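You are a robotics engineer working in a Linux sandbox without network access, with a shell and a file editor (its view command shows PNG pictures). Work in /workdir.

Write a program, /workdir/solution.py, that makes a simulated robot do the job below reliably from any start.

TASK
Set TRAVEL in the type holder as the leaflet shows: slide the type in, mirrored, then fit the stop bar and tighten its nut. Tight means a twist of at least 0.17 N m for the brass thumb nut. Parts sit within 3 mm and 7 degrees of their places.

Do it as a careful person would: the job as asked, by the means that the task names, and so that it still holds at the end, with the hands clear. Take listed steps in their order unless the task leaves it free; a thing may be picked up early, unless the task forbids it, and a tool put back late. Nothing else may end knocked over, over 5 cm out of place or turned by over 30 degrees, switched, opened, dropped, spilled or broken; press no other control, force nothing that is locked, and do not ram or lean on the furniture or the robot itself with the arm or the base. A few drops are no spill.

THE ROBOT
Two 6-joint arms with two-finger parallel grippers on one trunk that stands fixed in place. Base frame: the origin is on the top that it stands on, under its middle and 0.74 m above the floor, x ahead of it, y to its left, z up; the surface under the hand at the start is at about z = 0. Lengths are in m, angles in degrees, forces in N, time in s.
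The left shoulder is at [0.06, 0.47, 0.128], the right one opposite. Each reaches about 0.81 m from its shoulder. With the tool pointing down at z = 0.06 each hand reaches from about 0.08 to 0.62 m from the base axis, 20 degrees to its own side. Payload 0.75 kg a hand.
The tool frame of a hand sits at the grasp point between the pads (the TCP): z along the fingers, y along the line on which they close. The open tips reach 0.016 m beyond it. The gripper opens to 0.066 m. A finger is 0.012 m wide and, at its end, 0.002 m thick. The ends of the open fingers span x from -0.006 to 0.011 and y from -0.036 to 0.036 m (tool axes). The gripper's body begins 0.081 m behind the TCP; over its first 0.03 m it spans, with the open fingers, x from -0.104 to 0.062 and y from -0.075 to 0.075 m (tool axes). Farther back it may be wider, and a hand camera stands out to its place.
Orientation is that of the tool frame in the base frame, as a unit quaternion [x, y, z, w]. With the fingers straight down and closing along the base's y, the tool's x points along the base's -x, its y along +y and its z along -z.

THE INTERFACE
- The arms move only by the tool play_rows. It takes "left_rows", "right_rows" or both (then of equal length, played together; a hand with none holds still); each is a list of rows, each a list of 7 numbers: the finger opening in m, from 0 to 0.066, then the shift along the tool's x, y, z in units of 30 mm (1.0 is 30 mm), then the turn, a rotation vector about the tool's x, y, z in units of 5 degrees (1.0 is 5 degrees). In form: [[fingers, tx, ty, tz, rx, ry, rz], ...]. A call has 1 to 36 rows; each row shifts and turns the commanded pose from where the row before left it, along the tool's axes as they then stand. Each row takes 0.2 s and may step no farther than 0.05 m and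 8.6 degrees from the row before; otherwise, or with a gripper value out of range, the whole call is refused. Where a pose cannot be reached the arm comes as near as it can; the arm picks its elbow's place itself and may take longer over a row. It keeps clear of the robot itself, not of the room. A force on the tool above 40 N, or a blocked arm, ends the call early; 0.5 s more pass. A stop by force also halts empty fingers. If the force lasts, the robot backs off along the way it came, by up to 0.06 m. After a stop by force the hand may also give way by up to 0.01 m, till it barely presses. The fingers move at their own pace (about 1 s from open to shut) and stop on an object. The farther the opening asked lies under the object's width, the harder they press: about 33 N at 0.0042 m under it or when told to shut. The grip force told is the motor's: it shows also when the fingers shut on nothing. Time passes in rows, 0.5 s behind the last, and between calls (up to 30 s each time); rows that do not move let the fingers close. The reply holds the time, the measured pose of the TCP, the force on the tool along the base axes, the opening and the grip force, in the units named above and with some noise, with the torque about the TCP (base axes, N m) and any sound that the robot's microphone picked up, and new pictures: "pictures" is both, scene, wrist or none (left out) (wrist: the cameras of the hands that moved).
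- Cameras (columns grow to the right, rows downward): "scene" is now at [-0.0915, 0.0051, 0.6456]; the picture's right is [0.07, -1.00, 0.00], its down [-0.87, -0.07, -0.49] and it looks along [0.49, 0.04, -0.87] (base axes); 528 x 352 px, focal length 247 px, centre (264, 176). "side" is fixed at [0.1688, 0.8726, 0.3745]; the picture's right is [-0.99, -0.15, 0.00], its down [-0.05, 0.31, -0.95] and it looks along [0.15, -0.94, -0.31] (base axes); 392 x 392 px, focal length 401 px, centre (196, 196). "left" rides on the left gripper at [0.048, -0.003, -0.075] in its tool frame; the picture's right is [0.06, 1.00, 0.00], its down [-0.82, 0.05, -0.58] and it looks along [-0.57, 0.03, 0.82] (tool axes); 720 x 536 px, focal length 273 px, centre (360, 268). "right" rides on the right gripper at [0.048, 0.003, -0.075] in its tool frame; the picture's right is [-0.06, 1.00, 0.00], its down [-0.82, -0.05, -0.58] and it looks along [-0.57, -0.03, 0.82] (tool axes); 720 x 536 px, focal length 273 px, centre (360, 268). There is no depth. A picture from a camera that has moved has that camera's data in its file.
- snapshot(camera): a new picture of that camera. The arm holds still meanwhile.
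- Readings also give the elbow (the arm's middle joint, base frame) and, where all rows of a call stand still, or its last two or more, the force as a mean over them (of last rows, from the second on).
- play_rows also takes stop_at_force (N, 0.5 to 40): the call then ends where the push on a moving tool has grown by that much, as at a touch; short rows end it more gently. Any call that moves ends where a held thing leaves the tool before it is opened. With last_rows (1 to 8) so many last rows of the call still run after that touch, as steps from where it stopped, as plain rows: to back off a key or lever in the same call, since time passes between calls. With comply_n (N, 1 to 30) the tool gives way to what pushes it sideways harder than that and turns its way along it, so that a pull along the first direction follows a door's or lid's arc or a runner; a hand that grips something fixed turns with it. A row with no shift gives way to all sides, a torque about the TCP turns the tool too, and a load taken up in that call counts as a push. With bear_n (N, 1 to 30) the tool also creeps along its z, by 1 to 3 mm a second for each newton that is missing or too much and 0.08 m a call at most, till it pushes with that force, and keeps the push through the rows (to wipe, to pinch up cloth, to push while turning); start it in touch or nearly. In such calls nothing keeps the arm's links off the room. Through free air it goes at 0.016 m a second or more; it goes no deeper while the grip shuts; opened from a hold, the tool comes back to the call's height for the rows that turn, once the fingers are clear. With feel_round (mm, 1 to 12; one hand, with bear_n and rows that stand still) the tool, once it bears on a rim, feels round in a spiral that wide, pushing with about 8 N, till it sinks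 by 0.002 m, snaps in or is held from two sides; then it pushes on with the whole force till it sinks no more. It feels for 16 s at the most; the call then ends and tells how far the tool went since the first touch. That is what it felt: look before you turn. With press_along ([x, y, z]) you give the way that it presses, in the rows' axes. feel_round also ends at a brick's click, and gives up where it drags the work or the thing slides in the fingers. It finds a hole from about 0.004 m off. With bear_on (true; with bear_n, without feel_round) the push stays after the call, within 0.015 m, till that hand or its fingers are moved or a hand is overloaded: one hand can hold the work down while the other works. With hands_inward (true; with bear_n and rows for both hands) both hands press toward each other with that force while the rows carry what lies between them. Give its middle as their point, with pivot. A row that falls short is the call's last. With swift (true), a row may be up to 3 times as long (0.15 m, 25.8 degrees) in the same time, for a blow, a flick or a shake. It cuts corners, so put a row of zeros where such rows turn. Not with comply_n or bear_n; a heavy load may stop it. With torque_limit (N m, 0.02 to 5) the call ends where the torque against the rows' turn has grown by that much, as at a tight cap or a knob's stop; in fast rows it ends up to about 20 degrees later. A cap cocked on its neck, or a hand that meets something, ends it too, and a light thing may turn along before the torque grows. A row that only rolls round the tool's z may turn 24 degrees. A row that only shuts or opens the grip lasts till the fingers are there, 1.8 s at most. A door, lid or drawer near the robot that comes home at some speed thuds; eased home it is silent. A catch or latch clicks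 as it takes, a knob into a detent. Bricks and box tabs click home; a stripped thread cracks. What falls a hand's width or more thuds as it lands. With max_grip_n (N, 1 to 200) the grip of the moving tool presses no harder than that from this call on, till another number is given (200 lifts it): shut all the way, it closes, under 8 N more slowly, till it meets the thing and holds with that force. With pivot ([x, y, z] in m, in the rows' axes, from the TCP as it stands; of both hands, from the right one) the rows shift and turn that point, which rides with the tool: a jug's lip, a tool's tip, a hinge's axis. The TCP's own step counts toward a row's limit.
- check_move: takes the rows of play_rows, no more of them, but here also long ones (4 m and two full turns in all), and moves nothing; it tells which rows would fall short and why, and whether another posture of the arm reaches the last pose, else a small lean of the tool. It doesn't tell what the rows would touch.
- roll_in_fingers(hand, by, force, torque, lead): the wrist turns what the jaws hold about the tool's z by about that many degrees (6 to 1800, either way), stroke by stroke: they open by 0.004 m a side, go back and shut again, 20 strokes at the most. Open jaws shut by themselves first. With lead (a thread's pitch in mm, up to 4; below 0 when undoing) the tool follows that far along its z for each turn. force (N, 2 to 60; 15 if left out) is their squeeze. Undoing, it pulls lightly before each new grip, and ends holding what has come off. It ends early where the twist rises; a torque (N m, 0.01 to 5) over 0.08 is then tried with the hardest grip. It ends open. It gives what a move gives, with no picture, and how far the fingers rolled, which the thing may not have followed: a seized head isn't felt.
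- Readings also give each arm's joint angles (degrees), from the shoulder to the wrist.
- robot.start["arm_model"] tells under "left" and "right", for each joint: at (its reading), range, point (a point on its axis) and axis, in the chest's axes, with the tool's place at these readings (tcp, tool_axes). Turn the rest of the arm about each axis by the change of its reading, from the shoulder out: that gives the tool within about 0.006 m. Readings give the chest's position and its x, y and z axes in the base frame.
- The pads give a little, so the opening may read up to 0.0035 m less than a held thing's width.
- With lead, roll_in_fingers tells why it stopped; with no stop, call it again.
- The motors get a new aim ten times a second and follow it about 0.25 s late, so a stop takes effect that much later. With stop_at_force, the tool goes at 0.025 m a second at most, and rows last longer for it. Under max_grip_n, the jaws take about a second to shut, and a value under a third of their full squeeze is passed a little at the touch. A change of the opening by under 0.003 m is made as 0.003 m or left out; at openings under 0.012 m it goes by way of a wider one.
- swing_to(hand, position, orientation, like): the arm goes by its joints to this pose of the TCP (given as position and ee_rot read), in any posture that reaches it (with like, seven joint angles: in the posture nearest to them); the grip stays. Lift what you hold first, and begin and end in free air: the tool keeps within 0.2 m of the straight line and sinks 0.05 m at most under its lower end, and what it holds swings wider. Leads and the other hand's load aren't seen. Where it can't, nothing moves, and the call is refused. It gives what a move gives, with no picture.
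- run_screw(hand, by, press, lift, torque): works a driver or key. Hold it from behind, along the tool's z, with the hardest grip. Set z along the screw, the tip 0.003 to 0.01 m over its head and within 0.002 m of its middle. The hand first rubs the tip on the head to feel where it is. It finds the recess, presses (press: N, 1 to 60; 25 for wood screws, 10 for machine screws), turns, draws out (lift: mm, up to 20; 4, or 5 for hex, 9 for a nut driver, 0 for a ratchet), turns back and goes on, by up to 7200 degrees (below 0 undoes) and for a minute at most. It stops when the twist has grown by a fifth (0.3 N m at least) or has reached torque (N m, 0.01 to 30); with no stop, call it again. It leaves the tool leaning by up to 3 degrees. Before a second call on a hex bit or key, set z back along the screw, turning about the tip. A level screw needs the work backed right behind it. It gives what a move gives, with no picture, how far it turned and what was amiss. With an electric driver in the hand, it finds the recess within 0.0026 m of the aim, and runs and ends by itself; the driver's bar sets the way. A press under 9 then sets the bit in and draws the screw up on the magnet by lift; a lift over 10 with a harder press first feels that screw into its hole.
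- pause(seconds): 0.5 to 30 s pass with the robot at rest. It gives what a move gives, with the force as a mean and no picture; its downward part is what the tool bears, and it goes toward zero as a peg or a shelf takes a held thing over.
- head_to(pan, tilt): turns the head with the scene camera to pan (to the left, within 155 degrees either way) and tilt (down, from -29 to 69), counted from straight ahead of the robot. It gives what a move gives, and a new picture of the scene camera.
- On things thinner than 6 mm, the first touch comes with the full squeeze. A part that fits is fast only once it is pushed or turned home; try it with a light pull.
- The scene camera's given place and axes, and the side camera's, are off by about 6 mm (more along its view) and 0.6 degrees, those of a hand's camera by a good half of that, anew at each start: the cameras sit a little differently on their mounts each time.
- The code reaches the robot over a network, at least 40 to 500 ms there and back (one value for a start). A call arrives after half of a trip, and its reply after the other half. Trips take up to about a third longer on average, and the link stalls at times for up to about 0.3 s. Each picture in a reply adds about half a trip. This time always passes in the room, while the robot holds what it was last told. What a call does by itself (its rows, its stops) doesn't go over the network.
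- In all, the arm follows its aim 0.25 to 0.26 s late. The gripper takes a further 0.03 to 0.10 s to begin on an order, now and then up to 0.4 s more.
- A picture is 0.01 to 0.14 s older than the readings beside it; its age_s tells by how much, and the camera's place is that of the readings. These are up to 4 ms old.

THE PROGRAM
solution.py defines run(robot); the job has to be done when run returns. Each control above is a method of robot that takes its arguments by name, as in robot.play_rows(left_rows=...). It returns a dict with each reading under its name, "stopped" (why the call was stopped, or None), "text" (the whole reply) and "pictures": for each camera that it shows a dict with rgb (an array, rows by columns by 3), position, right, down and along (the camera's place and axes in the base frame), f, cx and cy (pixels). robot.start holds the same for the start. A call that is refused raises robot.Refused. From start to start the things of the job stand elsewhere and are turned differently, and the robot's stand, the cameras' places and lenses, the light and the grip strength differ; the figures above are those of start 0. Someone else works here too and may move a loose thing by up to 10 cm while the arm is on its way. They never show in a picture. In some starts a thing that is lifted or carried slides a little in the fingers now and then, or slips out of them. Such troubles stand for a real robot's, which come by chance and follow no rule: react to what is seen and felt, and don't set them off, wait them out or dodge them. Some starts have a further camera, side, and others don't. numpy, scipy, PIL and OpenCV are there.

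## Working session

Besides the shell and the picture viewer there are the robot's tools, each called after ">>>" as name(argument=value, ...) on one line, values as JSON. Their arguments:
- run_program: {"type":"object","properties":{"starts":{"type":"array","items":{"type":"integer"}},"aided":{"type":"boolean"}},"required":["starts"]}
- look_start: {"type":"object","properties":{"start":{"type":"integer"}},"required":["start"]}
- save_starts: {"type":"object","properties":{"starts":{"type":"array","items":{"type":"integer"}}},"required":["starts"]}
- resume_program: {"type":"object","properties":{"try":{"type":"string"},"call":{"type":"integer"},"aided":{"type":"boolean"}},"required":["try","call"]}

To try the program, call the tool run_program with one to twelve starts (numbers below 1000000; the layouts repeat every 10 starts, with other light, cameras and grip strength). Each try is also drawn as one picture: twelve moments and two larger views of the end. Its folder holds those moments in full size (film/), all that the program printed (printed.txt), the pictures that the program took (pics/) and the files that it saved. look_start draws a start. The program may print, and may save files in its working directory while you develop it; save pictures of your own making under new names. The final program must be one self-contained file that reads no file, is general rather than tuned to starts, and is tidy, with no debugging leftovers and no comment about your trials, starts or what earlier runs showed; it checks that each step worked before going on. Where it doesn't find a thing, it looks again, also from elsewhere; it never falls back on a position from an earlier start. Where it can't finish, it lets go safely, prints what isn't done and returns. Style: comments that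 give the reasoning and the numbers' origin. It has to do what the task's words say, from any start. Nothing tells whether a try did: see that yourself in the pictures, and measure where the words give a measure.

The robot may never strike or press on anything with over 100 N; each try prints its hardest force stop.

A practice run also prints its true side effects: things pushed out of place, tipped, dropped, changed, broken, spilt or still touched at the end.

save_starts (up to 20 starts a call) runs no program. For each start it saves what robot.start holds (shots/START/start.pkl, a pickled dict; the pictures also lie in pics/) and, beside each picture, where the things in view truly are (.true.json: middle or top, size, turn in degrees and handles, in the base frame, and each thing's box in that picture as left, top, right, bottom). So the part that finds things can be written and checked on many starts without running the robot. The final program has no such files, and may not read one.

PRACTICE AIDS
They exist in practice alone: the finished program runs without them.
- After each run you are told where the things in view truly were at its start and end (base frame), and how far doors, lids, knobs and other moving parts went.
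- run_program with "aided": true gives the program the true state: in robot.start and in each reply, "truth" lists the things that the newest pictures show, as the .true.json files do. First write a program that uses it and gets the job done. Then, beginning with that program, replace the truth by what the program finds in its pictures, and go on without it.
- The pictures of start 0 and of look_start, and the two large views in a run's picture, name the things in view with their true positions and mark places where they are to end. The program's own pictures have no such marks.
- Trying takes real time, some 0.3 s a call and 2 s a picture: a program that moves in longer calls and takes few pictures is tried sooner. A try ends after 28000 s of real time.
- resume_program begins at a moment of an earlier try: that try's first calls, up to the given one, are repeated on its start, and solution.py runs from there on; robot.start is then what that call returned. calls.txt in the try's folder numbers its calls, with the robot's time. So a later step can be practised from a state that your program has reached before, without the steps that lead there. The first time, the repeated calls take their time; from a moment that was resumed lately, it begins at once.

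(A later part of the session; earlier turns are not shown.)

```bash
cd /workdir && cat src/30_edges.py src/40_models.py
```

```text
# ---------------------------------------------------------------- pictures

WARM, LIGHT = 0, 1      # the two layers of a shot in which edges are sought
# Kinds of edges: how much each layer rises across them, going outward (where both are 0, any step
# of brightness or colour counts), and whether they count only while the wall below them is hidden.
WARMER, LIGHTER, DARKER, ANY_STEP, FAR_STEP = (1, 0, 0), (0, 0.3, 0), (0, -0.3, 0), (0, 0, 0), (0, 0, 1)


class Shot:
    """A hand camera's picture with the arm's state at that time."""

    def __init__(self, arm):
        picture = arm.reply["pictures"][arm.side]
        self.arm, self.q, self.width, self.rgb = arm, arm.q, arm.width, picture["rgb"]
        self.focal = picture["f"]
        self.centre = np.array([picture["cx"], picture["cy"]]) - 0.5
        self.size = np.array(self.rgb.shape[1::-1])
        soft = cv2.GaussianBlur(self.rgb.astype(np.float32), (0, 0), 0.7)
        red, blue = soft[..., 0], soft[..., 2]
        self.colours = [red + 8, blue + 8, soft.mean(2) + 8]
        # Both layers are ratios, so that they change little with light and shade.
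        self.layers = [(red - blue) / (red + blue + 16), np.log(self.colours[2])]
        self.hidden = np.zeros(red.shape, np.uint8)
        for side in (-1, 1):
            for bulk in FINGER_BULK:
                self.hide((bulk + (0, self.width / 2, 0)) * (1, side, 1), inv(arm.seat()))

    def camera(self, error=None):
        return self.arm.true_chain(self.q, error)[0] @ self.arm.seat(error)

    def project(self, points):
        return points[..., :2] / np.maximum(points[..., 2:], 1) * self.focal + self.centre

    def hide(self, corners, to_camera):
        hull = cv2.convexHull(np.int32(self.project(moved(to_camera, corners))))
        cv2.fillConvexPoly(self.hidden, hull, 1)

    def pixel(self, image, uv):
        uv = np.clip(np.rint(uv), 0, self.size - 1).astype(int)
        return image[uv[..., 1], uv[..., 0]]

    def shows(self, uv, fingers=False):
        inside = np.all((uv > 3) & (uv < self.size - 4), axis=-1)
        return inside if fingers else inside & (self.pixel(self.hidden, uv) == 0)


def sample(image, uv):
    return map_coordinates(image, [uv[..., 1], uv[..., 0]], order=1, mode="nearest")


class Outline:
    """Points along the edges of a thing. Each has the edge's direction, the way out of the
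    face that it bounds, and its kind. Blur makes a bright face look larger; swell is by how
    many pixels it may."""

    def __init__(self, on_fingers=False, swell=0):
        self.table = np.zeros((0, 12))
        self.on_fingers, self.swell = on_fingers, swell

    points = property(lambda self: self.table[:, :3])
    along = property(lambda self: self.table[:, 3:6])
    out = property(lambda self: self.table[:, 6:9])
    rise = property(lambda self: self.table[:, 9:11])
    far_only = property(lambda self: self.table[:, 11] > 0)

    def line(self, start, end, out, kind, spacing):
        start, run = np.array(start, float), np.subtract(end, start)
        count = max(1, round(norm(run) / spacing))
        points = start + (0.05 + 0.9 * (np.arange(count)[:, None] + 0.5) / count) * run
        rest = np.tile(np.r_[run / norm(run), out, kind], (count, 1))
        self.table = np.vstack([self.table, np.c_[points, rest]])
        return self

    def path(self, corners, z, kind, spacing):
        """Level edges through corners, with their face on the left."""
        for (x0, y0), (x1, y1) in zip(corners, corners[1:]):
            out = np.array([y1 - y0, x0 - x1, 0]) / np.hypot(y1 - y0, x1 - x0)
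            self.line((x0, y0, z), (x1, y1, z), out, kind, spacing)
        return self

    def circle(self, x, y, z, radius, kind, spacing):
        """The rim of a disc, or of a hole if the radius is below 0."""
        angles = np.linspace(0, 2 * np.pi, int(2 * np.pi * abs(radius) / spacing) + 1) * np.sign(radius)
        return self.path(list(zip(x + radius * np.cos(angles), y + radius * np.sin(angles))), z, kind, spacing)


def seen_edges(shot, outline, to_camera):
    """Pixels of an outline's points, their outward directions, and which are in view."""
    points = moved(to_camera, outline.points)
    uv = shot.project(points)
    along = shot.project(points + 0.1 * outline.along @ to_camera[:3, :3].T) - uv
    out = outline.out @ to_camera[:3, :3].T
    across = along[:, ::-1] * (1, -1) / (norm(along, axis=1)[:, None] + 1e-9)
    across *= np.sign((across * (shot.project(points + 0.1 * out) - uv)).sum(1))[:, None]
    shown = shot.shows(uv, outline.on_fingers) & (points[:, 2] > 20)
    return uv, across, shown & (((out * points).sum(1) > 0) | ~outline.far_only)


def find_edges(shot, outline, to_camera, reach):
    """Seeks each edge up to reach pixels to either side of where it is expected. Gives the
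    points for which one was found, the pixel found and the direction across the edge."""
    uv, across, shown = seen_edges(shot, outline, to_camera)
    offsets = np.arange(-reach - 0.5, reach + 0.6, 0.5)
    grid = (uv[:, None, None] + offsets[:, None, None] * across[:, None, None]
            + np.array([-1, 0, 1])[:, None] * (across[:, ::-1] * (1, -1))[:, None, None])
    # Relative slopes, but linear in the pixels, or blur would shift an edge to its dark side.
    profiles = [sample(colour, grid).mean(2) for colour in shot.colours]
    red, blue, light = (2 * np.gradient(p, axis=1) / p.mean(1, keepdims=True) for p in profiles)
    warm = (red - blue) / 2
    signed = outline.rise.any(1)
    slope = np.where(signed[:, None], warm * outline.rise[:, :1] + light * outline.rise[:, 1:],
                     np.hypot(light, 1.5 * warm))
    index = np.arange(len(uv))
    peak = slope[:, 1:-1].argmax(1) + 1
    before, top, after = (slope[index, peak + k] for k in (-1, 0, 1))
    offset = offsets[peak] + 0.25 * (before - after) / np.minimum(before - 2 * top + after, -1e-9)
    # Grain, felt and the wood's figure give slopes of about 0.01 a pixel.
    found = shown & (top > np.where(signed, 0.02, 0.03)) & (top >= before) & (top >= after) & (signed | (reach < 4))
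    return index[found], (uv + offset[:, None] * across)[found], across[found], shown


def contrast(shot, outline, to_camera, shifts, step=3):
    """How well an outline fits at each of some shifts (camera axes), from -1 to 1."""
    _, across, _ = seen_edges(shot, outline, to_camera)
    signed = outline.rise.any(1)
    uv = shot.project(moved(to_camera, outline.points[signed]) + shifts[:, None])
    inner, outer = uv - step * across[signed], uv + step * across[signed]
    rise = sum((shot.pixel(layer, outer) - shot.pixel(layer, inner)) * outline.rise[signed, k]
               for k, layer in enumerate(shot.layers))
    shown = shot.shows(inner, outline.on_fingers) & shot.shows(outer, outline.on_fingers)
    return ((np.clip(rise / 0.15, -1, 1) - 0.3) * shown).mean(1)


def fit(views, start, sigma, reaches=(6, 3, 2, 2), prior=None):
    """Adjusts numbers so that outlines lie on their edges. A view is (shot, outline, place),
    where place(numbers) is the pose from the outline to the camera. The numbers are
    expected within sigma of prior. Gives them and, for each view, the share of the points
    in view that have an edge within a pixel, and how many those are."""
    numbers = np.array(start, float)
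    prior = numbers.copy() if prior is None else prior
    for reach in reaches:
        edges = [find_edges(shot, outline, place(numbers), reach) for shot, outline, place in views]

        def misses(values):
            return [((shot.project(moved(place(values), outline.points[index])) - uv) * across).sum(1)
                    for (shot, outline, place), (index, uv, across, _) in zip(views, edges)]

        miss = np.concatenate(misses(numbers))
        slopes = [(np.concatenate(misses(numbers + 0.001 * nudge)) - miss) / 0.001 for nudge in np.diag(sigma)]
        swell = np.concatenate([np.full(len(edge[0]), view[1].swell) for view, edge in zip(views, edges)])
        slopes, step = np.array(slopes + [swell]).T, np.zeros(len(sigma) + 1)
        for _ in range(4):      # Cauchy weights keep wrong edges from pulling
            weighted = slopes.T / (1 + ((miss + slopes @ step) / (reach / 3)) ** 2)
            step = -np.linalg.solve(weighted @ slopes + np.eye(len(step)),
                                    weighted @ miss + np.r_[(numbers - prior) / sigma, 0])
        numbers += step[:-1] * sigma
    near = [int((np.abs(miss) < 1).sum()) for miss in misses(numbers)]
    return numbers, [(count / max(1, edge[3].sum()), count) for count, edge in zip(near, edges)]


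def top_view(shot, centre, half, z, scale):
    """The shot as seen from above on the level z, half mm around centre at scale mm a pixel.
    Gives the two layers, where they are valid, and the base x and y of the rows and columns."""
    xs, ys = (c + np.arange(-h, h + 0.01, scale) for c, h in zip(centre, np.broadcast_to(half, 2)))
    grid = np.stack(np.meshgrid(xs, ys, [z], indexing="ij"), -1)[:, :, 0]
    points = moved(inv(shot.camera()), grid)
    uv = shot.project(points).astype(np.float32)
    layers = [cv2.remap(layer, uv, None, cv2.INTER_LINEAR, borderMode=cv2.BORDER_REPLICATE)
              for layer in shot.layers]
    return layers, shot.shows(uv) & (points[..., 2] > 20), xs, ys


# ------------------------------------------------------- fingers and holder
# All sizes below were measured in hand camera pictures from several sides.

# A finger, from the middle of its tip's inner edge (tool axes, y outward). It grows
# wider and thicker toward the hand, and its inner face falls back.
FINGER_HALF, FINGER_THICK = 5.0, 1.5
FRONT_EDGE, BACK_EDGE = np.array([0.2, 0.447, -1]), np.array([-0.355, 0.096, -1])
# Corners of the blade and the base, which hide the room, with a margin of some pixels.
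FINGER_BULK = [np.array([(6.5, -1, 0), (6.5, 3, 0), (-6, -1, 0), (16, 23, -42), (-25, 3, -55), (0, 25, -65)]),
               np.array([(14, 10, -38), (14, 150, -38), (-25, 3, -55), (-50, 4, -80), (-50, 150, -80)])]


def finger_outline(width):
    outline = Outline(on_fingers=True)
    front, back = np.array([FINGER_HALF, width / 2, 0]), np.array([-FINGER_HALF, width / 2, 0])
    outer = front + (0, FINGER_THICK, 0)
    for side in (-1, 1):
        mirror = 1, side, 1
        outline.line(front * mirror, back * mirror, (0, 0, 1), LIGHTER, 0.8)
        outline.line(back * mirror, (back + 25 * BACK_EDGE) * mirror, (-1, 0, 0), LIGHTER, 1.6)
        outline.line(outer * mirror, (outer + 20 * FRONT_EDGE) * mirror, (0, side, 0), LIGHTER, 1.4)
    return outline


# The holder's frame: its middle on the table, y along the channel to the closed end.
HOLDER_HALF = 27.0, 120.5
LANDING, RAILS = 13.0, 21.0     # heights of the channel's floor and of the rails beside it
MOUTH_Y, THROAT_Y, END_Y = -67.0, -54.9, 110.8
MOUTH_HALF, SLOT_HALF = 10.0, 5.4
POST_X, POST_Y = 19.0, -43.0    # the pin is at -x, the stud at +x
PIN_TOP, STUD_TOP = 28.0, 39.0


def holder_outline(free_to):
    """The rim, the posts' tops, and the channel's edges up to the y where type may hide them."""
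    x, y = HOLDER_HALF
    outline, bevelled = Outline(), x - 0.4
    outline.path([(-bevelled, MOUTH_Y - 6), (-bevelled, -y), (bevelled, -y), (bevelled, MOUTH_Y - 6)],
                 LANDING - 0.2, WARMER, 2.5)
    outline.path([(x, MOUTH_Y), (x, y), (-x, y), (-x, MOUTH_Y)], RAILS, WARMER, 3)
    for side, top in ((1, STUD_TOP), (-1, PIN_TOP)):
        outline.path([(side * MOUTH_HALF, MOUTH_Y), (side * SLOT_HALF, THROAT_Y)], RAILS, ANY_STEP, 1.5)
        outline.path([(side * SLOT_HALF, THROAT_Y), (side * SLOT_HALF, free_to)], RAILS, ANY_STEP, 3)
        outline.circle(side * POST_X, POST_Y, top, 2.0, DARKER, 0.8)
    return outline.path([(SLOT_HALF, END_Y), (-SLOT_HALF, END_Y)], RAILS, ANY_STEP, 3)


HOLDER, FILLED_HOLDER = holder_outline(END_Y), holder_outline(POST_Y)


def spot_holder(shot):
    """The pose of the grey bar on the wood that has the holder's size, roughly, or None."""
    scale = 3.0
    (warm, light), valid, xs, ys = top_view(shot, (300, 100), (210, 420), RAILS - 4, scale)
    wood = np.median(warm[valid])
    steel = (warm < 0.5 * wood) & (light > np.median(light[valid]) - 1.0)   # the trays' felt is dark
    field = np.where(valid, np.where(steel, 1, -1), 0).astype(np.float32)
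    x, y = np.meshgrid(*[np.arange(-50, 51) * scale] * 2, indexing="ij")
    best = 0.65, None       # the holder scores over 0.7, trays and the leaflet up to 0.62
    for yaw in range(-60, 61, 3):
        across, along, _ = np.abs(moved(at(yaw=-yaw), np.stack([x, y, 0 * x], -1))).T.transpose(0, 2, 1)
        inside = (across < HOLDER_HALF[0]) & (along < HOLDER_HALF[1])
        around = (across < HOLDER_HALF[0] + 20) & (along < HOLDER_HALF[1] + 20) & ~inside
        inside &= across > 14       # the type may cover its middle
        kernel = (inside / inside.sum() - around / around.sum()) / 2
        score = cv2.filter2D(field, -1, kernel.astype(np.float32), borderType=cv2.BORDER_CONSTANT)
        row, column = np.unravel_index(score.argmax(), score.shape)
        if score[row, column] > best[0]:
            best = score[row, column], at(xs[row], ys[column], 0, yaw)
    return best[1]


def nudged(pose, numbers):
    return pose @ motion(numbers[:3], numbers[3:])


def match_holder(shot, holder, span, turn):
    """The holder's pose in the camera, sought within span mm and turn degrees of holder."""
    to_camera, best = inv(shot.camera()), (-1, None)
    steps = np.arange(-span, span + 0.1, 1.5)
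    shifts = np.stack(np.meshgrid(steps, steps, [0]), -1).reshape(-1, 3)
    for yaw in np.arange(-turn, turn + 0.1, 1):
        pose = holder @ at(yaw=yaw)
        scores = contrast(shot, HOLDER, to_camera @ pose, shifts @ to_camera[:3, :3].T)
        if scores.max() > best[0]:
            best = scores.max(), to_camera @ motion(shifts[scores.argmax()]) @ pose
    numbers, [(share, count)] = fit([(shot, HOLDER, lambda n: nudged(best[1], n))], np.zeros(6),
                                    np.r_[8, 8, 8, np.radians([2, 2, 2])], (10, 6, 3, 2))
    return nudged(best[1], numbers), share, count


def match_fingers(shot):
    """The shift of the camera's seat that puts the fingertips where the shot has them."""
    arm, steps = shot.arm, np.arange(-9, 9.1, 0.5)
    shifts = np.stack(np.meshgrid(steps, steps, np.arange(-8, 8.1, 2)), -1).reshape(-1, 3)
    to_camera = inv(CAMERA_SEAT[arm.side])
    scores = contrast(shot, finger_outline(shot.width), to_camera, shifts, step=2)
    return -CAMERA_SEAT[arm.side][:3, :3] @ shifts[scores.argmax()]


def calibrate(arm, sights, holder, closely):
    """Finds the arm's hidden errors and the holder's pose from sights of the holder, each a
    shot and the holder's pose in its camera. Tells how well each shot then fits."""
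    sigma = np.r_[ERROR_SIGMA, 100, 100, 1]
    numbers, count = np.r_[arm.error, 0, 0, 0], len(ERROR_SIGMA)
    seat = arm.error[SEAT][:3].copy()
    marks = [HOLDER.points[seen_edges(shot, HOLDER, pose)[2]][::10] for shot, pose in sights]

    def holder_at(values):
        return holder @ motion((*values[count:-1], 0), (0, 0, values[-1]))

    def place(shot):
        return lambda values: inv(shot.camera(values[:count])) @ holder_at(values)

    def misses(values):
        pixels = [shot.project(moved(place(shot)(values), points)) - shot.project(moved(pose, points))
                  for (shot, pose), points in zip(sights, marks)]
        return np.concatenate([np.ravel(p) / 3 for p in pixels] + [(values[SEAT][:3] - seat) / 0.5, values / sigma])

    # First agree with the separate sights, by the pixels of the holder's outline...
    for _ in range(4):
        miss = misses(numbers)
        slopes = np.array([misses(numbers + 0.001 * nudge) - miss for nudge in np.diag(sigma)]).T / 0.001
        step = np.zeros(len(sigma))
        for _ in range(5):
            weighted = slopes.T / (1 + np.abs(miss + slopes @ step))
            step = -np.linalg.solve(weighted @ slopes, weighted @ miss)
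        numbers += step * sigma
    # ...then lay the holder's and the fingers' edges on all pictures at once.
    views = [(shot, HOLDER, place(shot)) for shot, _ in sights]
    views += [(shot, finger_outline(shot.width), lambda n: inv(arm.seat(n[:count]))) for shot, _ in sights]
    numbers, quality = fit(views, numbers, sigma, (5, 3, 2, 2) if closely else (5,), prior=np.zeros(len(sigma)))
    arm.error = numbers[:count]
    return holder_at(numbers), [share for share, _ in quality]
```

```bash
cd /workdir && cat src/50_parts.py src/55_fallen.py
```

```text
# ------------------------------------------------------------------- parts
# A part's frame is the middle of its underside, with the axes that it has in the holder.

# The width of each type and the corners of its mirrored glyph (x,y in 0.1 mm, holes after "|").
GLYPHS = {
    "ornament": (14.0, "71,0 0,51 -71,0 0,-51 | 27,0 0,-19 -27,0 0,19"),
    "L": (15.4, "-95,-66 -81,-65 -73,-48 76,-47 81,-62 95,-61 95,9 79,10 77,-11 -74,-10 -73,43 -32,51 "
          "-31,68 -95,61"),
    "E": (16.0, "-95,-69 -80,-69 -76,-52 75,-50 80,-70 95,-70 95,58 42,61 42,45 71,42 74,-13 13,-12 "
          "11,22 31,25 30,39 -30,40 -31,25 -10,23 -9,-13 -74,-11 -73,47 -37,55 -37,69 -95,66"),
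    "V": (18.9, "-95,9 -95,-10 75,-71 80,-85 95,-84 95,-13 81,-13 76,-28 -31,12 76,49 80,36 95,35 95,85 "
          "79,82 75,69"),
    "A": (20.3, "-95,-92 -80,-89 -74,-78 95,-21 95,17 -72,76 -80,91 -95,89 -95,11 -78,10 -74,27 -34,13 "
          "-35,-43 -74,-55 -77,-36 -95,-35 | -13,-36 -12,8 59,-15"),
    "R": (18.0, "-95,-78 -79,-78 -75,-63 75,-63 79,-80 95,-80 95,11 82,42 57,55 22,55 0,46 -14,29 -75,64 "
          "-80,80 -95,79 -95,29 -18,-9 -17,-23 -76,-24 -78,-5 -95,-5 | 2,-24 6,3 16,15 46,19 73,8 74,-24"),
    "T": (17.1, "-95,-43 -80,-43 -75,-19 75,-19 73,-57 37,-60 37,-75 95,-75 95,75 37,75 37,60 73,57 75,20 "
          "-75,21 -80,44 -95,44"),
    "K": (20.5, "-95,92 -95,36 -9,-20 -19,-31 -75,-30 -80,-8 -95,-9 -95,-93 -79,-93 -75,-73 76,-72 80,-92 "
          "95,-93 95,-13 79,-9 76,-31 10,-31 75,33 79,22 95,23 95,78 78,78 75,59 23,10 -75,77 -80,92"),
    "P": (15.5, "-95,-65 -78,-66 -75,-49 76,-49 80,-66 95,-68 95,18 87,45 68,65 23,68 -4,59 -22,36 -24,-7 "
          "-74,-7 -79,18 -95,18 | -2,-8 3,17 23,25 63,25 75,9 76,-9"),
}


def rectangle(x, y):
    return [(x, -y), (x, y), (-x, y), (-x, -y), (x, -y)]


class Part:
    """What a kind of part looks like from above. It repeats after a turn of period degrees."""

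    sure = 0.8      # the parts score over 0.85 from near by, and other things under 0.75

    def __init__(self, name, half, top, period, outline):
        self.name, self.half, self.top, self.period, self.outline = name, np.array(half), top, period, outline
        x, y = np.meshgrid(*(np.arange(1.25 - h, h - 1.2, 0.5) for h in half), indexing="ij")
        self.face = np.c_[x.ravel(), y.ravel(), np.full(x.size, top)]

    def colours(self, shot, to_camera):
        """Warmth and light of the points of the top face that show, and which those are."""
        uv = shot.project(moved(to_camera, self.face))
        shown = shot.shows(uv)
        return sample(shot.layers[WARM], uv[shown]), sample(shot.layers[LIGHT], uv[shown]), shown


class Letter(Part):
    """A brass type: a bright glyph, raised by 2 mm over a dark face."""

    def __init__(self, name):
        width, text = GLYPHS[name]
        loops = [np.array([pair.split(",") for pair in loop.split()], float) / 10 for loop in text.split("|")]
        outline = Outline(swell=0.5)
        for loop in loops:
            outline.path([*loop, loop[0]], 21, DARKER, 0.8)
        super().__init__(name, (12, width / 2), 21, 180 if name == "ornament" else 360, outline)
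        inside = [[cv2.pointPolygonTest(np.float32(loop), (x, y), True) for x, y, _ in self.face] for loop in loops]
        depth = np.min([inside[0], *-np.array(inside[1:])], axis=0)
        clear = np.abs(depth) > 0.5     # not blurred by an edge
        self.face, self.ink = self.face[clear], depth[clear] > 0

    def likeness(self, shot, to_camera):
        warm, light, shown = self.colours(shot, to_camera)
        ink = self.ink[shown]
        if shown.mean() < 0.6 or not 0 < ink.mean() < 1 or np.median(warm) < 0.08:
            return 0
        bright = light > (np.median(light[ink]) + np.median(light[~ink])) / 2
        return 1 - 4 * np.mean(bright != ink)       # the most alike, V and a turned A, differ in a tenth


class Plain(Part):
    """A part of one colour, told by its warmth and by its light against the wood's."""

    def __init__(self, name, half, top, period, outline, warm, light):
        super().__init__(name, half, top, period, outline)
        self.warm, self.light = warm, light

    def likeness(self, shot, to_camera):
        warm, light, shown = self.colours(shot, to_camera)
        if shown.mean() < 0.6:
            return 0
        light = light - np.percentile(shot.layers[LIGHT][::8, ::8], 85)
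        return float(self.warm[0] < np.median(warm) < self.warm[1] and self.light[0] < np.median(light) < self.light[1])


def bar_outline():
    outline = Outline().path(rectangle(27, 7), 10, ANY_STEP, 1.2)
    return outline.circle(POST_X, 0, 10, -3.25, ANY_STEP, 0.6).circle(-POST_X, 0, 10, -3.25, ANY_STEP, 0.6)


def nut_outline():
    """Chamfer and knurl blur the near half of the rim. Its sides, which show well against the
    fingers, tell how far away a held nut is. Its bore looks dark or bright by what lies under it."""
    return Outline(on_fingers=True).circle(0, 0, 16, 12, FAR_STEP, 1).circle(0, 0, 16, -3.1, ANY_STEP, 0.5)


LETTERS = {name: Letter(name) for name in GLYPHS}
SPACER = Plain("spacer", (12, 6), 19, 180, Outline().path(rectangle(11.8, 5.8), 19, ANY_STEP, 0.8),
               warm=(-0.12, 0.16), light=(-0.8, 2))
BAR = Plain("stop bar", (27, 7), 10, 180, bar_outline(), warm=(-0.12, 0.16), light=(-4, -0.7))
NUT = Plain("thumb nut", (12, 12), 16, 1, nut_outline(), warm=(0.22, 1), light=(-2.5, 2))

STANDING = np.r_[3, 3, 3, np.radians([0.3, 0.3, 5])]    # how far a spotted pose may be off
HANGING = np.r_[3, 3, 3, np.radians([3, 6, 5])]


def spot(shot, part, centre, half, floor, yaws=None, count=4):
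    """Likely poses of a part that stands on the level floor near centre, best first."""
    z = floor + part.top
    scale = float(np.clip(1.3 * (shot.camera()[2, 3] - z) / shot.focal, 0.5, 1.0))
    radius = norm(part.outline.points[:, :2], axis=1).max()
    layers, valid, xs, ys = top_view(shot, centre, np.add(half, radius), z, scale)
    valid = cv2.erode(valid.astype(np.uint8), np.ones((3, 3)))
    # Slopes as complex numbers, capped so that a faint edge counts nearly as a bold one.
    # Squared, they lose their sign and keep their direction.
    warm, light = (np.dot(np.stack(np.gradient(cv2.GaussianBlur(layer, (0, 0), 0.7)), -1), (1, 1j)) * valid
                   for layer in layers)
    signed = light / np.sqrt(np.abs(light) ** 2 + 0.04 ** 2)
    either = (light ** 2 + 2 * warm ** 2) / (np.abs(light) ** 2 + 2 * np.abs(warm) ** 2 + 0.02 ** 2)
    rise, size = np.sign(part.outline.rise[:, 1]), int(radius / scale) + 1
    if yaws is None:
        yaws = np.arange(0, part.period, 100 / radius)      # the outline moves by 1.7 mm a step
    scores = np.zeros((len(yaws), *valid.shape), np.float32)
    for score, yaw in zip(scores, yaws):
        cells = np.rint(moved(at(yaw=yaw), part.outline.points)[:, :2] / scale).astype(int) + size
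        out = moved(at(yaw=yaw), part.outline.out)[:, :2] @ (1, 1j)
        for field, weights in ((signed, out * rise), (either, out ** 2 * (rise == 0))):
            for take in (np.real, np.imag) if weights.any() else ():
                kernel = np.zeros((2 * size + 1,) * 2, np.float32)
                np.add.at(kernel, tuple(cells.T), take(weights) / len(cells))
                score += cv2.filter2D(np.float32(take(field)), -1, kernel, borderType=cv2.BORDER_CONSTANT)
    best, poses = scores.max(0), []
    best[np.abs(xs - centre[0]) > np.broadcast_to(half, 2)[0]] = 0
    best[:, np.abs(ys - centre[1]) > np.broadcast_to(half, 2)[1]] = 0
    while len(poses) < count and best.max() > 0.25:
        row, column = np.unravel_index(best.argmax(), best.shape)
        poses.append(at(xs[row], ys[column], floor, yaws[scores[:, row, column].argmax()]))
        cv2.circle(best, (int(column), int(row)), int(3 / scale), 0, -1)
    return poses


def examine(shot, part, pose, sigma=STANDING):
    """Lays a part's outline on the shot. Gives its pose, the share of its edges that fit,
    and how like the part its face looks there, both from 0 to 1."""
    to_camera = inv(shot.camera()) @ pose @ at(z=part.top)
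    numbers, [(share, count)] = fit([(shot, part.outline, lambda n: nudged(to_camera, n) @ at(z=-part.top))],
                                    np.zeros(6), sigma, (3, 2, 2))
    to_camera = nudged(to_camera, numbers) @ at(z=-part.top)
    if count < 0.2 * len(part.outline.points):
        return pose, 0, 0
    return shot.camera() @ to_camera, share, part.likeness(shot, to_camera)


def find(shot, part, centre, half, floor, count=4):
    """Poses near centre, at any yaw, that look like the part, with their scores, best first."""
    found = [examine(shot, part, pose) for pose in spot(shot, part, centre, half, floor, None, count)]
    return sorted(((min(share, likeness), pose) for pose, share, likeness in found), key=lambda pair: -pair[0])


def identify(shot, part, centre, half, floor):
    """As find, but only what surely is that part and no other letter."""
    found = [(score, pose) for score, pose in find(shot, part, centre, half, floor) if score > part.sure]
    rivals = [letter for letter in LETTERS.values() if letter is not part and isinstance(part, Letter)]
    return [(score, pose) for score, pose in found
            if all(other < score for rival in rivals for other, _ in find(shot, rival, pose[:2, 3], 3, floor, 1))]


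def track(shot, part, pose, hanging=False):
    """The exact pose of a known part that is near pose, or None. Only its edges are asked for,
    since the fingers cast shadows on its face. A hanging part may have slid down in them."""
    yaws = yaw_of(pose) + (np.arange(-16, 17, 4) if part.period > 1 else np.zeros(1))
    seen, share, _ = examine(shot, part, pose, HANGING if hanging else STANDING)
    for slide in (0, 3, 6) if hanging else (0,):
        for guess in spot(shot, part, pose[:2, 3], 6, pose[2, 3] - slide, yaws, 3):
            other, other_share, _ = examine(shot, part, guess, HANGING if hanging else STANDING)
            if other_share - 0.01 * slide > share:
                seen, share = other, other_share
    note("      track", part.name, (inv(pose) @ seen)[:3, 3], np.degrees(turn_of(inv(pose) @ seen)), round(share, 2))  # DEV
    return seen if share > 0.7 else None


def facing(pose, like, part):
    """Of the poses in which a part looks the same as in pose, the one turned most like another."""
    turn = wrapped(yaw_of(pose) - yaw_of(like))
    return pose @ at(yaw=wrapped(turn, part.period) - turn)


# ------------------------------------------------------------ fallen parts
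# A part that has slipped out of the fingers may lie any way up, or lean on something. Its
# inner edges hardly show, so it is told by its colour and its silhouettes from several sides.

def prism(corners, low, high):
    return np.array([(x, y, z) for x, y in corners for z in (low, high)], float)


def body_of(part):
    """The convex pieces of a part: the nut's hub and wheel, or a type's foot, neck, head and glyph."""
    if part is BAR:
        return [prism(rectangle(*part.half), 0, part.top)]
    if part is NUT:
        ring = np.array([moved(at(yaw=yaw), (1, 0, 0))[:2] for yaw in range(0, 360, 20)])
        return [prism(6.5 * ring, 0, 6), prism(12.2 * ring, 6, 15)]
    body = [prism(rectangle(x, part.half[1]), low, high) for x, low, high in ((8, 0, 4), (5, 4, 9), (12, 9, 19))]
    if part is not SPACER:
        body.append(prism(cv2.convexHull(np.float32(part.outline.points[:, :2]))[:, 0], 19, 21))
    return body


def tint(shot, part, others):
    """For each pixel 1 if it has the part's colour and -1 if not, but 0 where the fingers or
    other things, given as points and poses, may hide the part. Colours are taken against the wood's."""
    red, green, blue = np.log(cv2.GaussianBlur(np.float32(shot.rgb), (0, 0), 0.7) + 8).transpose(2, 0, 1)
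    wood = (np.abs(red - green - 0.2) < 0.1) & (np.abs(green - blue - 0.32) < 0.12) & (shot.hidden == 0)
    yellow, warm, light = (layer - np.median(layer[wood]) for layer in
                           (green - blue - 0.6 * np.maximum(np.abs(red - green), 0.1), red - blue, green))
    if part is BAR:         # dark, and neither brown nor as blue as the felt
        margin = np.min([-0.2 - warm, warm + 0.68, (-0.6 - light) / 2], axis=0)
    elif part is SPACER:    # grey and bright
        margin = np.minimum(-0.13 - warm, (light + 0.6) / 2)
    else:                   # brass is yellower by 0.4, by 0.2 where it glares, and by 0.1 on a dark face
        margin = yellow - np.interp(light, (-0.9, -0.4), (0.04, 0.15))
    free = np.uint8(shot.hidden == 0)
    for points, pose in others:
        hull = cv2.convexHull(np.int32(shot.project(moved(inv(shot.camera()) @ pose, points))))
        cv2.polylines(cv2.fillConvexPoly(free, hull, 0), [hull], True, 0, 3)
    return np.clip(margin / 0.06, -1, 1) * free


def lumps(shots, part, others, centre, half, heights):
    """Points near centre where all shots show a lump of the part's colour and size, clearest first."""
    axes = [np.arange(c - h, c + h + 1, 2.0) for c, h in zip(centre, np.broadcast_to(half, 2))] + [heights]
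    grid, score = np.stack(np.meshgrid(*axes, indexing="ij"), -1), 0
    for shot in shots:
        to_camera = inv(shot.camera())
        size = 0.4 * norm(part.half) * shot.focal / moved(to_camera, (*centre, 10))[2]
        colour = np.maximum(tint(shot, part, others), 0)
        lump = cv2.GaussianBlur(colour, (0, 0), size) - cv2.GaussianBlur(colour, (0, 0), 2.5 * size)
        score = score + shot.pixel(lump, shot.project(moved(to_camera, grid))) / len(shots)
    points = []
    while score.max() > 0.2:
        points.append(grid[np.unravel_index(score.argmax(), score.shape)])
        note("      lump", points[-1], round(score.max(), 2))  # DEV
        score[norm(grid[..., :2] - points[-1][:2], axis=-1) < 25] = 0
    return points


def match_body(shots, part, others, point):
    """The pose in which the part, lying about point, covers most of its colour and least else,
    and how well the two then overlap, from 0 to 1."""
    body, windows = body_of(part), []
    points, splits = np.vstack(body) - (0, 0, part.top / 2), np.cumsum([len(piece) for piece in body])[:-1]
    for shot in shots:      # cut out at 0.3 mm a pixel
        to_camera, reach = inv(shot.camera()), norm(part.half) + 14
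        middle = moved(to_camera, point)
        zoom, size = middle[2] / shot.focal / 0.3, int(2 * reach / 0.3)
        warp = np.c_[zoom * np.eye(2), size / 2 - zoom * shot.project(middle)]
        windows.append((shot, to_camera, warp, cv2.warpAffine(tint(shot, part, others), warp, (size, size))))

    def covers(numbers):
        placed = moved(motion(point + numbers[:3], numbers[3:] / 15), points)   # turns count by a 15 mm lever
        for shot, to_camera, warp, colour in windows:
            mask = np.zeros(colour.shape, np.uint8)
            for piece in np.split(shot.project(moved(to_camera, placed)) @ warp[:, :2] + warp[:, 2], splits):
                cv2.fillConvexPoly(mask, cv2.convexHull(np.int32(16 * piece)), 1, shift=4)
            yield colour, mask

    def cost(numbers):
        return -sum(cv2.mean(colour, mask)[0] * cv2.countNonZero(mask) for colour, mask in covers(numbers))

    def refine(numbers, steps):
        simplex = numbers + np.vstack([np.zeros(6), 2 * np.eye(6)])
        return minimize(cost, numbers, method="Nelder-Mead", options=dict(initial_simplex=simplex, maxfev=steps)).x

    # Every part looks much the same after half a turn about its own z axis.
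    turns = [Rotation.from_euler("ZYZ", (heading, tilt, spin), degrees=True).as_rotvec()
             for tilt in range(0, 181, 30) for heading in range(0, 360 if tilt % 180 else 1, 20)
             for spin in range(0, 1 if part is NUT else 180, 30)]
    tries = [np.r_[0, 0, 0, 15 * turn] for turn in turns]
    for keep, steps in ((40, 50), (8, 150), (3, 300)):
        tries = [refine(numbers, steps) for numbers in sorted(tries, key=cost)[:keep]]
    best = min(tries, key=cost)
    both, either = 0, 1
    for colour, mask in covers(best):
        near = cv2.dilate(mask, np.ones((21, 21))) > 0
        both += (colour[mask > 0] > 0).sum()
        either += (colour[mask > 0] < 0).sum() + (colour[near] > 0).sum()
    note("      costs", [round(cost(t)) for t in tries])  # DEV
    return motion(point + best[:3], best[3:] / 15) @ at(z=-part.top / 2), both / either
```

```bash
cd /workdir && for f in exp/rec.py exp/dev.py exp/drop.py exp/flip.py exp/r4.py mkresume.py rep.py f4.py f5.py fakearm.py show.py sub.py; do echo "### $f"; cat $f; done; ls runs | tail -30; ls
```

```text
### exp/rec.py
import pickle, numpy as np, cv2
class Rec:
    def __init__(s,robot):
        s.r=robot;s.start=robot.start;s.Refused=robot.Refused;s.f=open('log.pkl','wb');s.tag='';s.n=-1
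        s.dump('start',{},robot.start)
    def dump(s,name,kw,o):
        s.n+=1;o=dict(o);o['pictures']={c:{**p,'rgb':cv2.imencode('.png',p['rgb'])[1]} for c,p in o.get('pictures',{}).items()}
        pickle.dump((name,kw,o,s.tag),s.f);s.f.flush()
    def __getattr__(s,name):
        def f(**kw):
            o=getattr(s.r,name)(**kw);s.last=o;s.dump(name,kw,o);return o
        return f
### exp/dev.py

import traceback,time
np.set_printoptions(precision=2,suppress=True,linewidth=200,legacy='1.25')
REC=[None];JOB=[None]
def note(*a):
    print('%4d'%REC[0].n if REC[0] else '',*a)
_init=Job.__init__
def _i(self,robot): _init(self,robot);JOB[0]=self
Job.__init__=_i
_run=run
def run(robot):
    REC[0]=Rec(robot)
    try: _run(REC[0])
    finally:
        job=JOB[0];print('cpu',time.process_time())
        pickle.dump({a.side:(a.error,a.frame) for a in (job.left,job.right)}|{'holder':job.holder},open('cal.pkl','wb'))
### exp/drop.py

TRUE=['brass diamond ornament','brass l ','brass e ','brass v ','brass a ','brass r ','brass t ','brass diamond ornament','blank type','black stop','brass thumb']
def drop(job,rng,where=None,lean=None):
    """practice only: picks the part and lets go of it on the way"""
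    arm,held=job.pick(job.locate());job.rise(arm);job.source=None
    a=arm.pose;b=job.holder@down(0,STAGE_Y,CLEAR)
    if where is None:
        f=rng.uniform(.1,.9);where=a[:2,3]*(1-f)+b[:2,3]*f+rng.normal(0,8,2)
    lean=rng.choice([0,0,20,35]) if lean is None else lean
    d=(where-a[:2,3])/norm(where-a[:2,3])
    g=down(*(where-25*d),CLEAR,yaw_of(a),lean)
    if not arm.reaches(g,at(*(50*d))@g): g=down(*(where-25*d),CLEAR,yaw_of(a),20)
    arm.move(g);arm.opening=min(OPEN,arm.width+10)
    try: arm.move(at(*(50*d))@g,pace=18)
    except Trouble as t: note(t)
    return where
def run(robot):
    REC[0]=Rec(robot);job=Job(REC[0]);rng=np.random.default_rng(int(abs(robot.start['head pan, tilt'][0])*100+robot.start['left_position'][0]*1e4))
    try:
        for arm in (job.left,job.right): job.calibrate(arm)
        job.search(PATCHES,range(len(PARTS)))
        for k in range(11):
            job.done=k
            if k<2:
                job.attempt(job.set_type,job.recover);continue
            try:
                where=drop(job,rng)
                REC[0].tag='survey %d'%k
                sh=job.survey(*where);T=[t for t in sh.arm.reply['truth'] if t['name'].startswith(TRUE[k])]
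                REC[0].tag=''
                if not T: note('not seen',k);continue
                t=min(T,key=lambda t:norm(np.array(t['centre'][:2])*1000-where));c=np.array(t['centre'])*1000-(3,2,0)
                note('DROP',PARTS[k].name,where,c,t['yaw'],t['tilt'],t['foot_top_z'],'holder',job.local(at(*c)))
                REC[0].tag='close %d %d %d %d'%(k,*c)
                for yaw,z,lean in((-90,62,0),(0,62,0),(-170,62,0),(70,62,0),(-45,100,-25)):
                    g=down(*c[:2],z,yaw,lean)
                    if job.left.reaches(g): job.view(job.left,g,OPEN)
                REC[0].tag=''
            except Trouble as t:
                note('TROUBLE',t);REC[0].tag='';job.let_go()
    finally:
        pickle.dump({a.side:(a.error,a.frame) for a in (job.left,job.right)}|{'holder':job.holder},open('cal.pkl','wb'))
        print('.'*2500)
### exp/flip.py

def blind(job,pose,grip,width):
    arm=job.left
    job.view(arm,at(z=CLEAR-(pose@grip)[2,3])@pose@grip,min(OPEN,width+18))
    arm.move(pose@grip,pace=4);arm.settle(pose@grip,0.9);arm.set_fingers(0,rest=5,max_grip_n=200)
    note('blind width',arm.width,width)
    return inv(arm.pose)@pose
def carry(job,held,goal,box):
    """goal: orientation and xy of the frame; lowest corner 1 mm over goal's z"""
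    arm=job.left;hx,hy,top=box
    c=moved(goal,[(x,y,z) for x in(-hx,hx) for y in(-hy,hy) for z in(0,top)])
    goal=at(*(goal[:2,3]-c.mean(0)[:2]),goal[2,3]-c[:,2].min()+1)@goal@inv(held)
    job.view(arm,at(z=CLEAR-goal[2,3])@goal)
    arm.move(at(z=4)@goal,pace=6);arm.settle(at(z=3)@goal,.8);arm.move(goal,pace=2,touching=True)
    note('down',gap(arm.pose,goal)[:3],arm.reply['left_contact_force'],np.degrees(arm.q))
    job.release(arm,min(OPEN,arm.width+14))
def pictures(job,pose,tag):
    REC[0].tag=tag
    for yaw,z,lean in((0,62,0),(-90,50,0),(-170,62,0),(-45,100,0)):
        g=down(*pose[:2,3],z,yaw,lean)
        if job.left.reaches(g): job.view(job.left,g,OPEN);note('pic',tag)
    REC[0].tag=''
def flip(job,pose,box,gy=0):
    """pose: frame of the thing; turns it by 90 about its x; gives the new frame and box"""
    hx,hy,top=box;stage=job.holder@at(0,STAGE_Y,LANDING,60)
    if norm(gap(pose,stage))>1:
        for yaw in (90,-90):
            g=down(0,gy,top*.5,yaw)
            if job.left.reaches(pose@g,stage@g): break
        carry(job,blind(job,pose,g,2*hx),stage,box)
    held=blind(job,stage,down(0,gy,max(6.5,top*.5),90,-33),2*hx)
    new=job.holder@at(0,STAGE_Y,LANDING,-120)
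    carry(job,held,new@motion(turn=(np.radians(80),0,0)),box)
    return new,(hx,top/2,2*hy)
def run(robot):
    REC[0]=Rec(robot);job=Job(REC[0])
    try:
        for arm in (job.left,job.right): job.calibrate(arm)
        job.search(PATCHES,range(len(PARTS)))
        spots=iter([(250,y) for y in (280,235,190,145,100)]+[(200,y) for y in (260,215,170,125)])
        for k,turn,n in ((6,0,1),(2,90,1),(5,0,2),(8,0,1),(9,0,1),(10,0,1),(0,0,2)):
            job.done=k;part=job.part
            def first():
                held,place=job.fetch(at(0,STAGE_Y,LANDING,60-turn),-30)
                job.put(job.left,held,place,min(OPEN,job.left.width+14))
            job.attempt(first,job.recover)
            pose=job.holder@at(0,STAGE_Y,LANDING,60);box=(*(part.half[::-1] if turn else part.half),part.top)
            for i in range(n):
                pose,box=flip(job,pose,box,-3*i)
                pictures(job,pose,'%s %d %d landing'%(part.name,turn,i))
            g=down(0,0,box[2]*.5,90);to=at(*next(spots),0,-100+7*k)
            carry(job,blind(job,pose,g,2*box[0]),to,box)
            pictures(job,to,'%s %d %d table'%(part.name,turn,i))
    finally:
        pickle.dump({a.side:(a.error,a.frame) for a in (job.left,job.right)}|{'holder':job.holder},open('cal.pkl','wb'))
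### exp/r4.py
def run(robot):
    job=resumed(robot)
    job.done=9;job.poses[9]=at(340.66,-25,4,88);job.poses[10]=at(280.4,-50.4,4,0)
    job.track_holder(job.left)
    job.set_parts()
### mkresume.py
"""mkresume.py run call : writes exp/state.py with the job's state after that call"""
from lag import *
import base64
run,call=sys.argv[1],int(sys.argv[2])
L,A,H=arms(run);st={'start':{k:v for k,v in L[0][2].items() if k not in('pictures','truth')},'holder':H}
for s in A:
    D=[d for d in lagdata(run,s) if d['i']<=call];st[s]=(A[s].error,A[s].frame,D[-1]['aims'][-1])
    st[s+'_opening']=[1000*kw[s+'_rows'][-1][0] for n,kw,o,t in L[1:call+1] if kw.get(s+'_rows')][-1:];st[s+'_opening']=(st[s+'_opening']+[66])[0]
st['now']={k:v for k,v in [o for n,kw,o,t in L[:call+1] if n!='snapshot'][-1].items() if k not in('pictures','truth')}|{'pictures':{}}
open('exp/state.py','w').write('\nimport base64,pickle\nSTATE=pickle.loads(base64.b64decode(%r))\n'%base64.b64encode(pickle.dumps(st)).decode()+'''
def resumed(robot):
    robot.start={**STATE['start'],**STATE['now']}
    REC[0]=Rec(robot);job=Job(REC[0]);job.holder=STATE['holder']
    for a in(job.left,job.right):
        a.error,a.frame,a.aim=STATE[a.side];a.opening=STATE[a.side+'_opening']
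    pickle.dump({a.side:(a.error,a.frame) for a in (job.left,job.right)}|{'holder':job.holder}|{a.side+'_aim':a.aim for a in (job.left,job.right)},open('cal.pkl','wb'))
    return job
''')
### rep.py
"""rep.py NNN : short report of a batch"""
import sys,glob,re,numpy as np
for d in sorted(glob.glob('runs/%s_start*'%sys.argv[1]),key=lambda s:int(s.split('start')[1])):
    T=open(d+'/printed.txt').read().split('\n');print('#####',d,[l for l in T if l.startswith(('TRAVEL','Stopped','Not done','The hand','Traceback'))])
    first=True
    for l in T:
        if '==' in l: first=False
        m=re.search(r'\[(.*?)\]',l);v=np.array(m.group(1).split(),float) if m and ',' not in m.group(1) else None
        show='TROUBLE' in l or ('found' in l and not first) or 'tighten' in l or ' slide ' in l or 'nut pull' in l or 'nut down' in l
        if ' look ' in l and v is not None: show=np.hypot(*v[:2])>4 or float(l.split()[-1])<.86
        if ' track ' in l: show=np.abs(v).max()>2.3 or float(l.split()[-1])<.78
        if ' stroke ' in l: show='False' in l
        if ' holder ' in l and v is not None and 'TROUBLE' not in l: show=np.abs(v).max()>1.6 or float(l.split()[-2])<.6
        if ' push ' in l: show=float(l.split()[2])>2
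        if ' bar ' in l[:14]: show=v[2]<-2.5
        if 'seated' in l and 'TROUBLE' not in l: show=float(l.split()[-2])<.72
        if ' cal ' in l: show=min(map(float,re.findall(r'\[(.*?)\]',l)[1].split()))<.65
        if show: print(l[:170].replace('; the commanded pose is now the measured one',''))
### f4.py
from n1 import *
import os
def cases(pattern='runs/025_*'):
    for d in sorted(glob.glob(pattern)):
        run=os.path.basename(d);L=load(run);C={}
        for side in('left','right'):
            for i,sh,H,a in shots(run,side):
                t=L[i][3].split()
                if t and t[0] in('survey','close'):
                    c=C.setdefault(int(t[1]),dict(run=run,k=int(t[1]),close=[],H=H,L=L))
                    if t[0]=='survey': c['survey']=sh;c['i']=i
                    else: c['close'].append(sh);c['c']=np.array(t[2:],float)
        for c in C.values():
            if c['close']: yield c
if __name__=='__main__':
    ims=[]
    for c in cases():
        for sh in c['close'][:2]:
            u=sh.project(S.moved(np.linalg.inv(sh.camera()),c['c']))
            im=draw(sh,[],(u[0]-70,u[1]-55,u[0]+70,u[1]+55),1.5,.8)[:160,:205].copy();cv2.putText(im,'%s %d'%(c['run'][9:],c['k']),(2,12),0,.42,(255,0,255),1);ims.append(im)
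    n=8;ims+=[np.zeros_like(ims[0])]*(-len(ims)%n)
    cv2.imwrite('v/a.png',np.vstack([np.hstack(ims[i:i+n]) for i in range(0,len(ims),n)]))
### f5.py
from f4 import *
import time,re
NAMES=['brass diamond ornament','brass l ','brass e ','brass v ','brass a ','brass r ','brass t ','brass diamond ornament','blank type','black stop','brass thumb']
def others(c):
    return [(np.vstack(S.body_of(S.PARTS[k])),c['H']@S.HOMES[k]) for k in (0,1)]
def overlay(sh,part,pose,oth,k=1.5):
    u=sh.project(S.moved(np.linalg.inv(sh.camera())@pose,(0,0,part.top/2)));box=(u[0]-60,u[1]-52,u[0]+60,u[1]+52)
    t=S.tint(sh,part,oth);rgb=sh.rgb;m=np.zeros((536*4,720*4),np.uint8)
    for p in S.body_of(part): cv2.fillConvexPoly(m,cv2.convexHull(np.int32((sh.project(S.moved(np.linalg.inv(sh.camera())@pose,p))+.5)*4)),1)
    out=[]
    for img in (rgb,np.uint8(np.repeat(t[...,None]*100+128,3,2))):
        big=cv2.resize(img[...,::-1],None,fx=4,fy=4);cv2.drawContours(big,cv2.findContours(m,cv2.RETR_LIST,cv2.CHAIN_APPROX_NONE)[0],-1,(255,0,255),2)
        big=cv2.copyMakeBorder(big,400,400,400,400,0);x,y=int(box[0]*4)+400,int(box[1]*4)+400
        out.append(cv2.resize(big[y:y+416,x:x+480],(165,143),interpolation=cv2.INTER_AREA))
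    return out
if __name__=='__main__':
  ims=[];S.note=lambda *a:None
  for c in cases(sys.argv[1]):
    part=S.PARTS[c['k']];oth=others(c);t0=time.time();sh=c['close'][:4]
    T=[l for l in open('runs/%s/printed.txt'%c['run']) if 'DROP' in l and int(l.split()[0])==c['i']][0]
    P=S.lumps(sh,part,oth,c['c'][:2]+(5,-5),24,np.arange(4,46,2.))
    if not P: print(c['run'],part.name,'no lump');continue
    pose,q=S.match_body(sh,part,oth,P[0])
    print(c['run'],part.name,len(sh),P[0],S.moved(pose,(0,0,part.top/2)),'tilt %.0f low %.1f q %.2f'%(S.tilt_of(pose),S.moved(pose,np.vstack(S.body_of(part)))[:,2].min(),q),'true',re.search(r'\] (\S+ \S+ \[[^\]]*\]) holder',T).group(1),'%.1fs'%(time.time()-t0))
    a=overlay(sh[0],part,pose,oth);b=overlay(sh[1],part,pose,oth);cv2.putText(a[0],'%s %d'%(c['run'][9:],c['k']),(2,12),0,.42,(255,0,255),1);ims+=[a[0],a[1],b[1]]
  n=9;ims+=[np.zeros_like(ims[0])]*(-len(ims)%n)
  cv2.imwrite('v/a.png',np.vstack([np.hstack(ims[i:i+n]) for i in range(0,len(ims),n)]))
### fakearm.py
import importlib,sys,glob,pickle,types
import numpy as np
from logs import load,pic
np.set_printoptions(precision=2,suppress=True,linewidth=200)
def lib():
    src=''.join(open(f).read() for f in sorted(glob.glob('/workdir/src/*.py')))
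    open('/workdir/lib_tmp.py','w').write(src+'\ndef note(*a): print(*a)\n')
    import lib_tmp;return lib_tmp
S=lib()
def mkarm(start,side):
    return S.Arm(types.SimpleNamespace(start=start),side)
def shot(arm,o):
    o=dict(o);p=o['pictures'][arm.side]
    o['pictures']={arm.side:pic(p) if p['rgb'].ndim<3 else p};arm.read(o);return S.Shot(arm)
def draw(sh,items,box=None,k=1,gamma=1):
    import cv2
    im=(255*(sh.rgb[...,::-1]/255.)**gamma).astype(np.uint8);x0,y0=0,0
    if box is not None: x0,y0,x1,y1=[int(v) for v in box];im=cv2.copyMakeBorder(im,200,200,200,200,0)[y0+200:y1+200,x0+200:x1+200]
    im=cv2.resize(im,None,fx=k,fy=k,interpolation=cv2.INTER_CUBIC)
    for P,M in items:
        for u in sh.project(S.moved(M,P)):
            cv2.circle(im,tuple(np.int32(((u-[x0,y0]+.5)*k-.5)*16)),16 if k>1 else 10,(255,0,255),-1,cv2.LINE_AA,4)
    return im
def arms(run):
    L=load(run);c=pickle.load(open(f'/workdir/runs/{run}/cal.pkl','rb'));A={}
    for s in('left','right'):
        A[s]=mkarm(L[0][2],s);A[s].error,A[s].frame=c[s]
    return L,A,c['holder']
### show.py
"""show.py run a:b|i,j [box] [k] : montage of wrist pictures"""
from logs import *
import cv2,sys,os
if os.path.exists('v/a.png'): os.remove('v/a.png')
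items=[]
for spec in sys.argv[1].split('+'):
    run,sel=spec.split('/');L=load(run);has=[i for i,(n,k,o,t) in enumerate(L) if o.get('pictures') and i]
    if ':' in sel: a,b=sel.split(':');idx=[i for i in has if int(a)<=i<=int(b or 1e9)]
    else: idx=[int(v) for v in sel.split(',') if int(v) in has]
    items+=[(i,L[i][2]['pictures']) for i in idx]
box=tuple(map(int,sys.argv[2].split(','))) if len(sys.argv)>2 else (260,110,470,290);k=float(sys.argv[3]) if len(sys.argv)>3 else 2
ims=[]
for i,p in items:
    im=pic(p.get('left') or p.get('right') or list(p.values())[0])['rgb'][box[1]:box[3],box[0]:box[2],::-1]
    im=cv2.resize((255*(im/255.)**.7).astype(np.uint8),None,fx=k,fy=k,interpolation=cv2.INTER_CUBIC);cv2.putText(im,str(i),(3,16),0,.55,(255,0,255),2);ims.append(im)
n=max(1,1700//ims[0].shape[1]);n=min(n,len(ims));ims+=[np.zeros_like(ims[0])]*(-len(ims)%n)
cv2.imwrite('v/a.png',np.vstack([np.hstack(ims[i:i+n]) for i in range(0,len(ims),n)]))
### sub.py
def sub(p,pairs):
    s=open(p).read()
    for a,b in pairs:
        assert s.count(a)==1,(p,a,s.count(a))
        s=s.replace(a,b)
    open(p,'w').write(s)
017_start3
018_start3
019_start0
019_start1
019_start2
019_start4
020_start1
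020_start4
020_start5
020_start6
020_start7
020_start9
021_start7
022_start21
022_start29
022_start30
022_start32
022_start33
022_start34
022_start35
022_start36
022_start38
022_start7
023_start38
024_start33
024_start5
025_start21
025_start29
025_start33
025_start34
__pycache__
an1.py
an2.pkl
an2.py
an3.py
an3b.py
an4.py
an5.py
an6.py
ba0.py
build.sh
c1.py
c2.py
exp
f1.py
f2.py
f3.py
f4.py
f5.py
f6.py
fakearm.py
g1.py
g2.py
gl.pkl
hf.py
kin.py
lag.py
lag2.py
lag3.py
lag4.py
lag5.py
lay.py
lib_tmp.py
logs.py
mkresume.py
mont.py
n1.py
n10.py
n11.py
n2.py
n3.py
n4.py
n5.py
n6.py
n7.py
n8.py
n9.py
pics
po.pkl
rep.py
runs
shots
show.py
solution.py
src
src_bak1
start0
sub.py
summ.py
t1.py
t10.py
t11.py
t12.py
t13.py
t14.py
t15.py
t16.py
t17.py
t18.py
t19.py
t2.py
t20.py
t3.py
t4.py
t5.py
t6.py
t7.py
t8.py
t9.py
v
```

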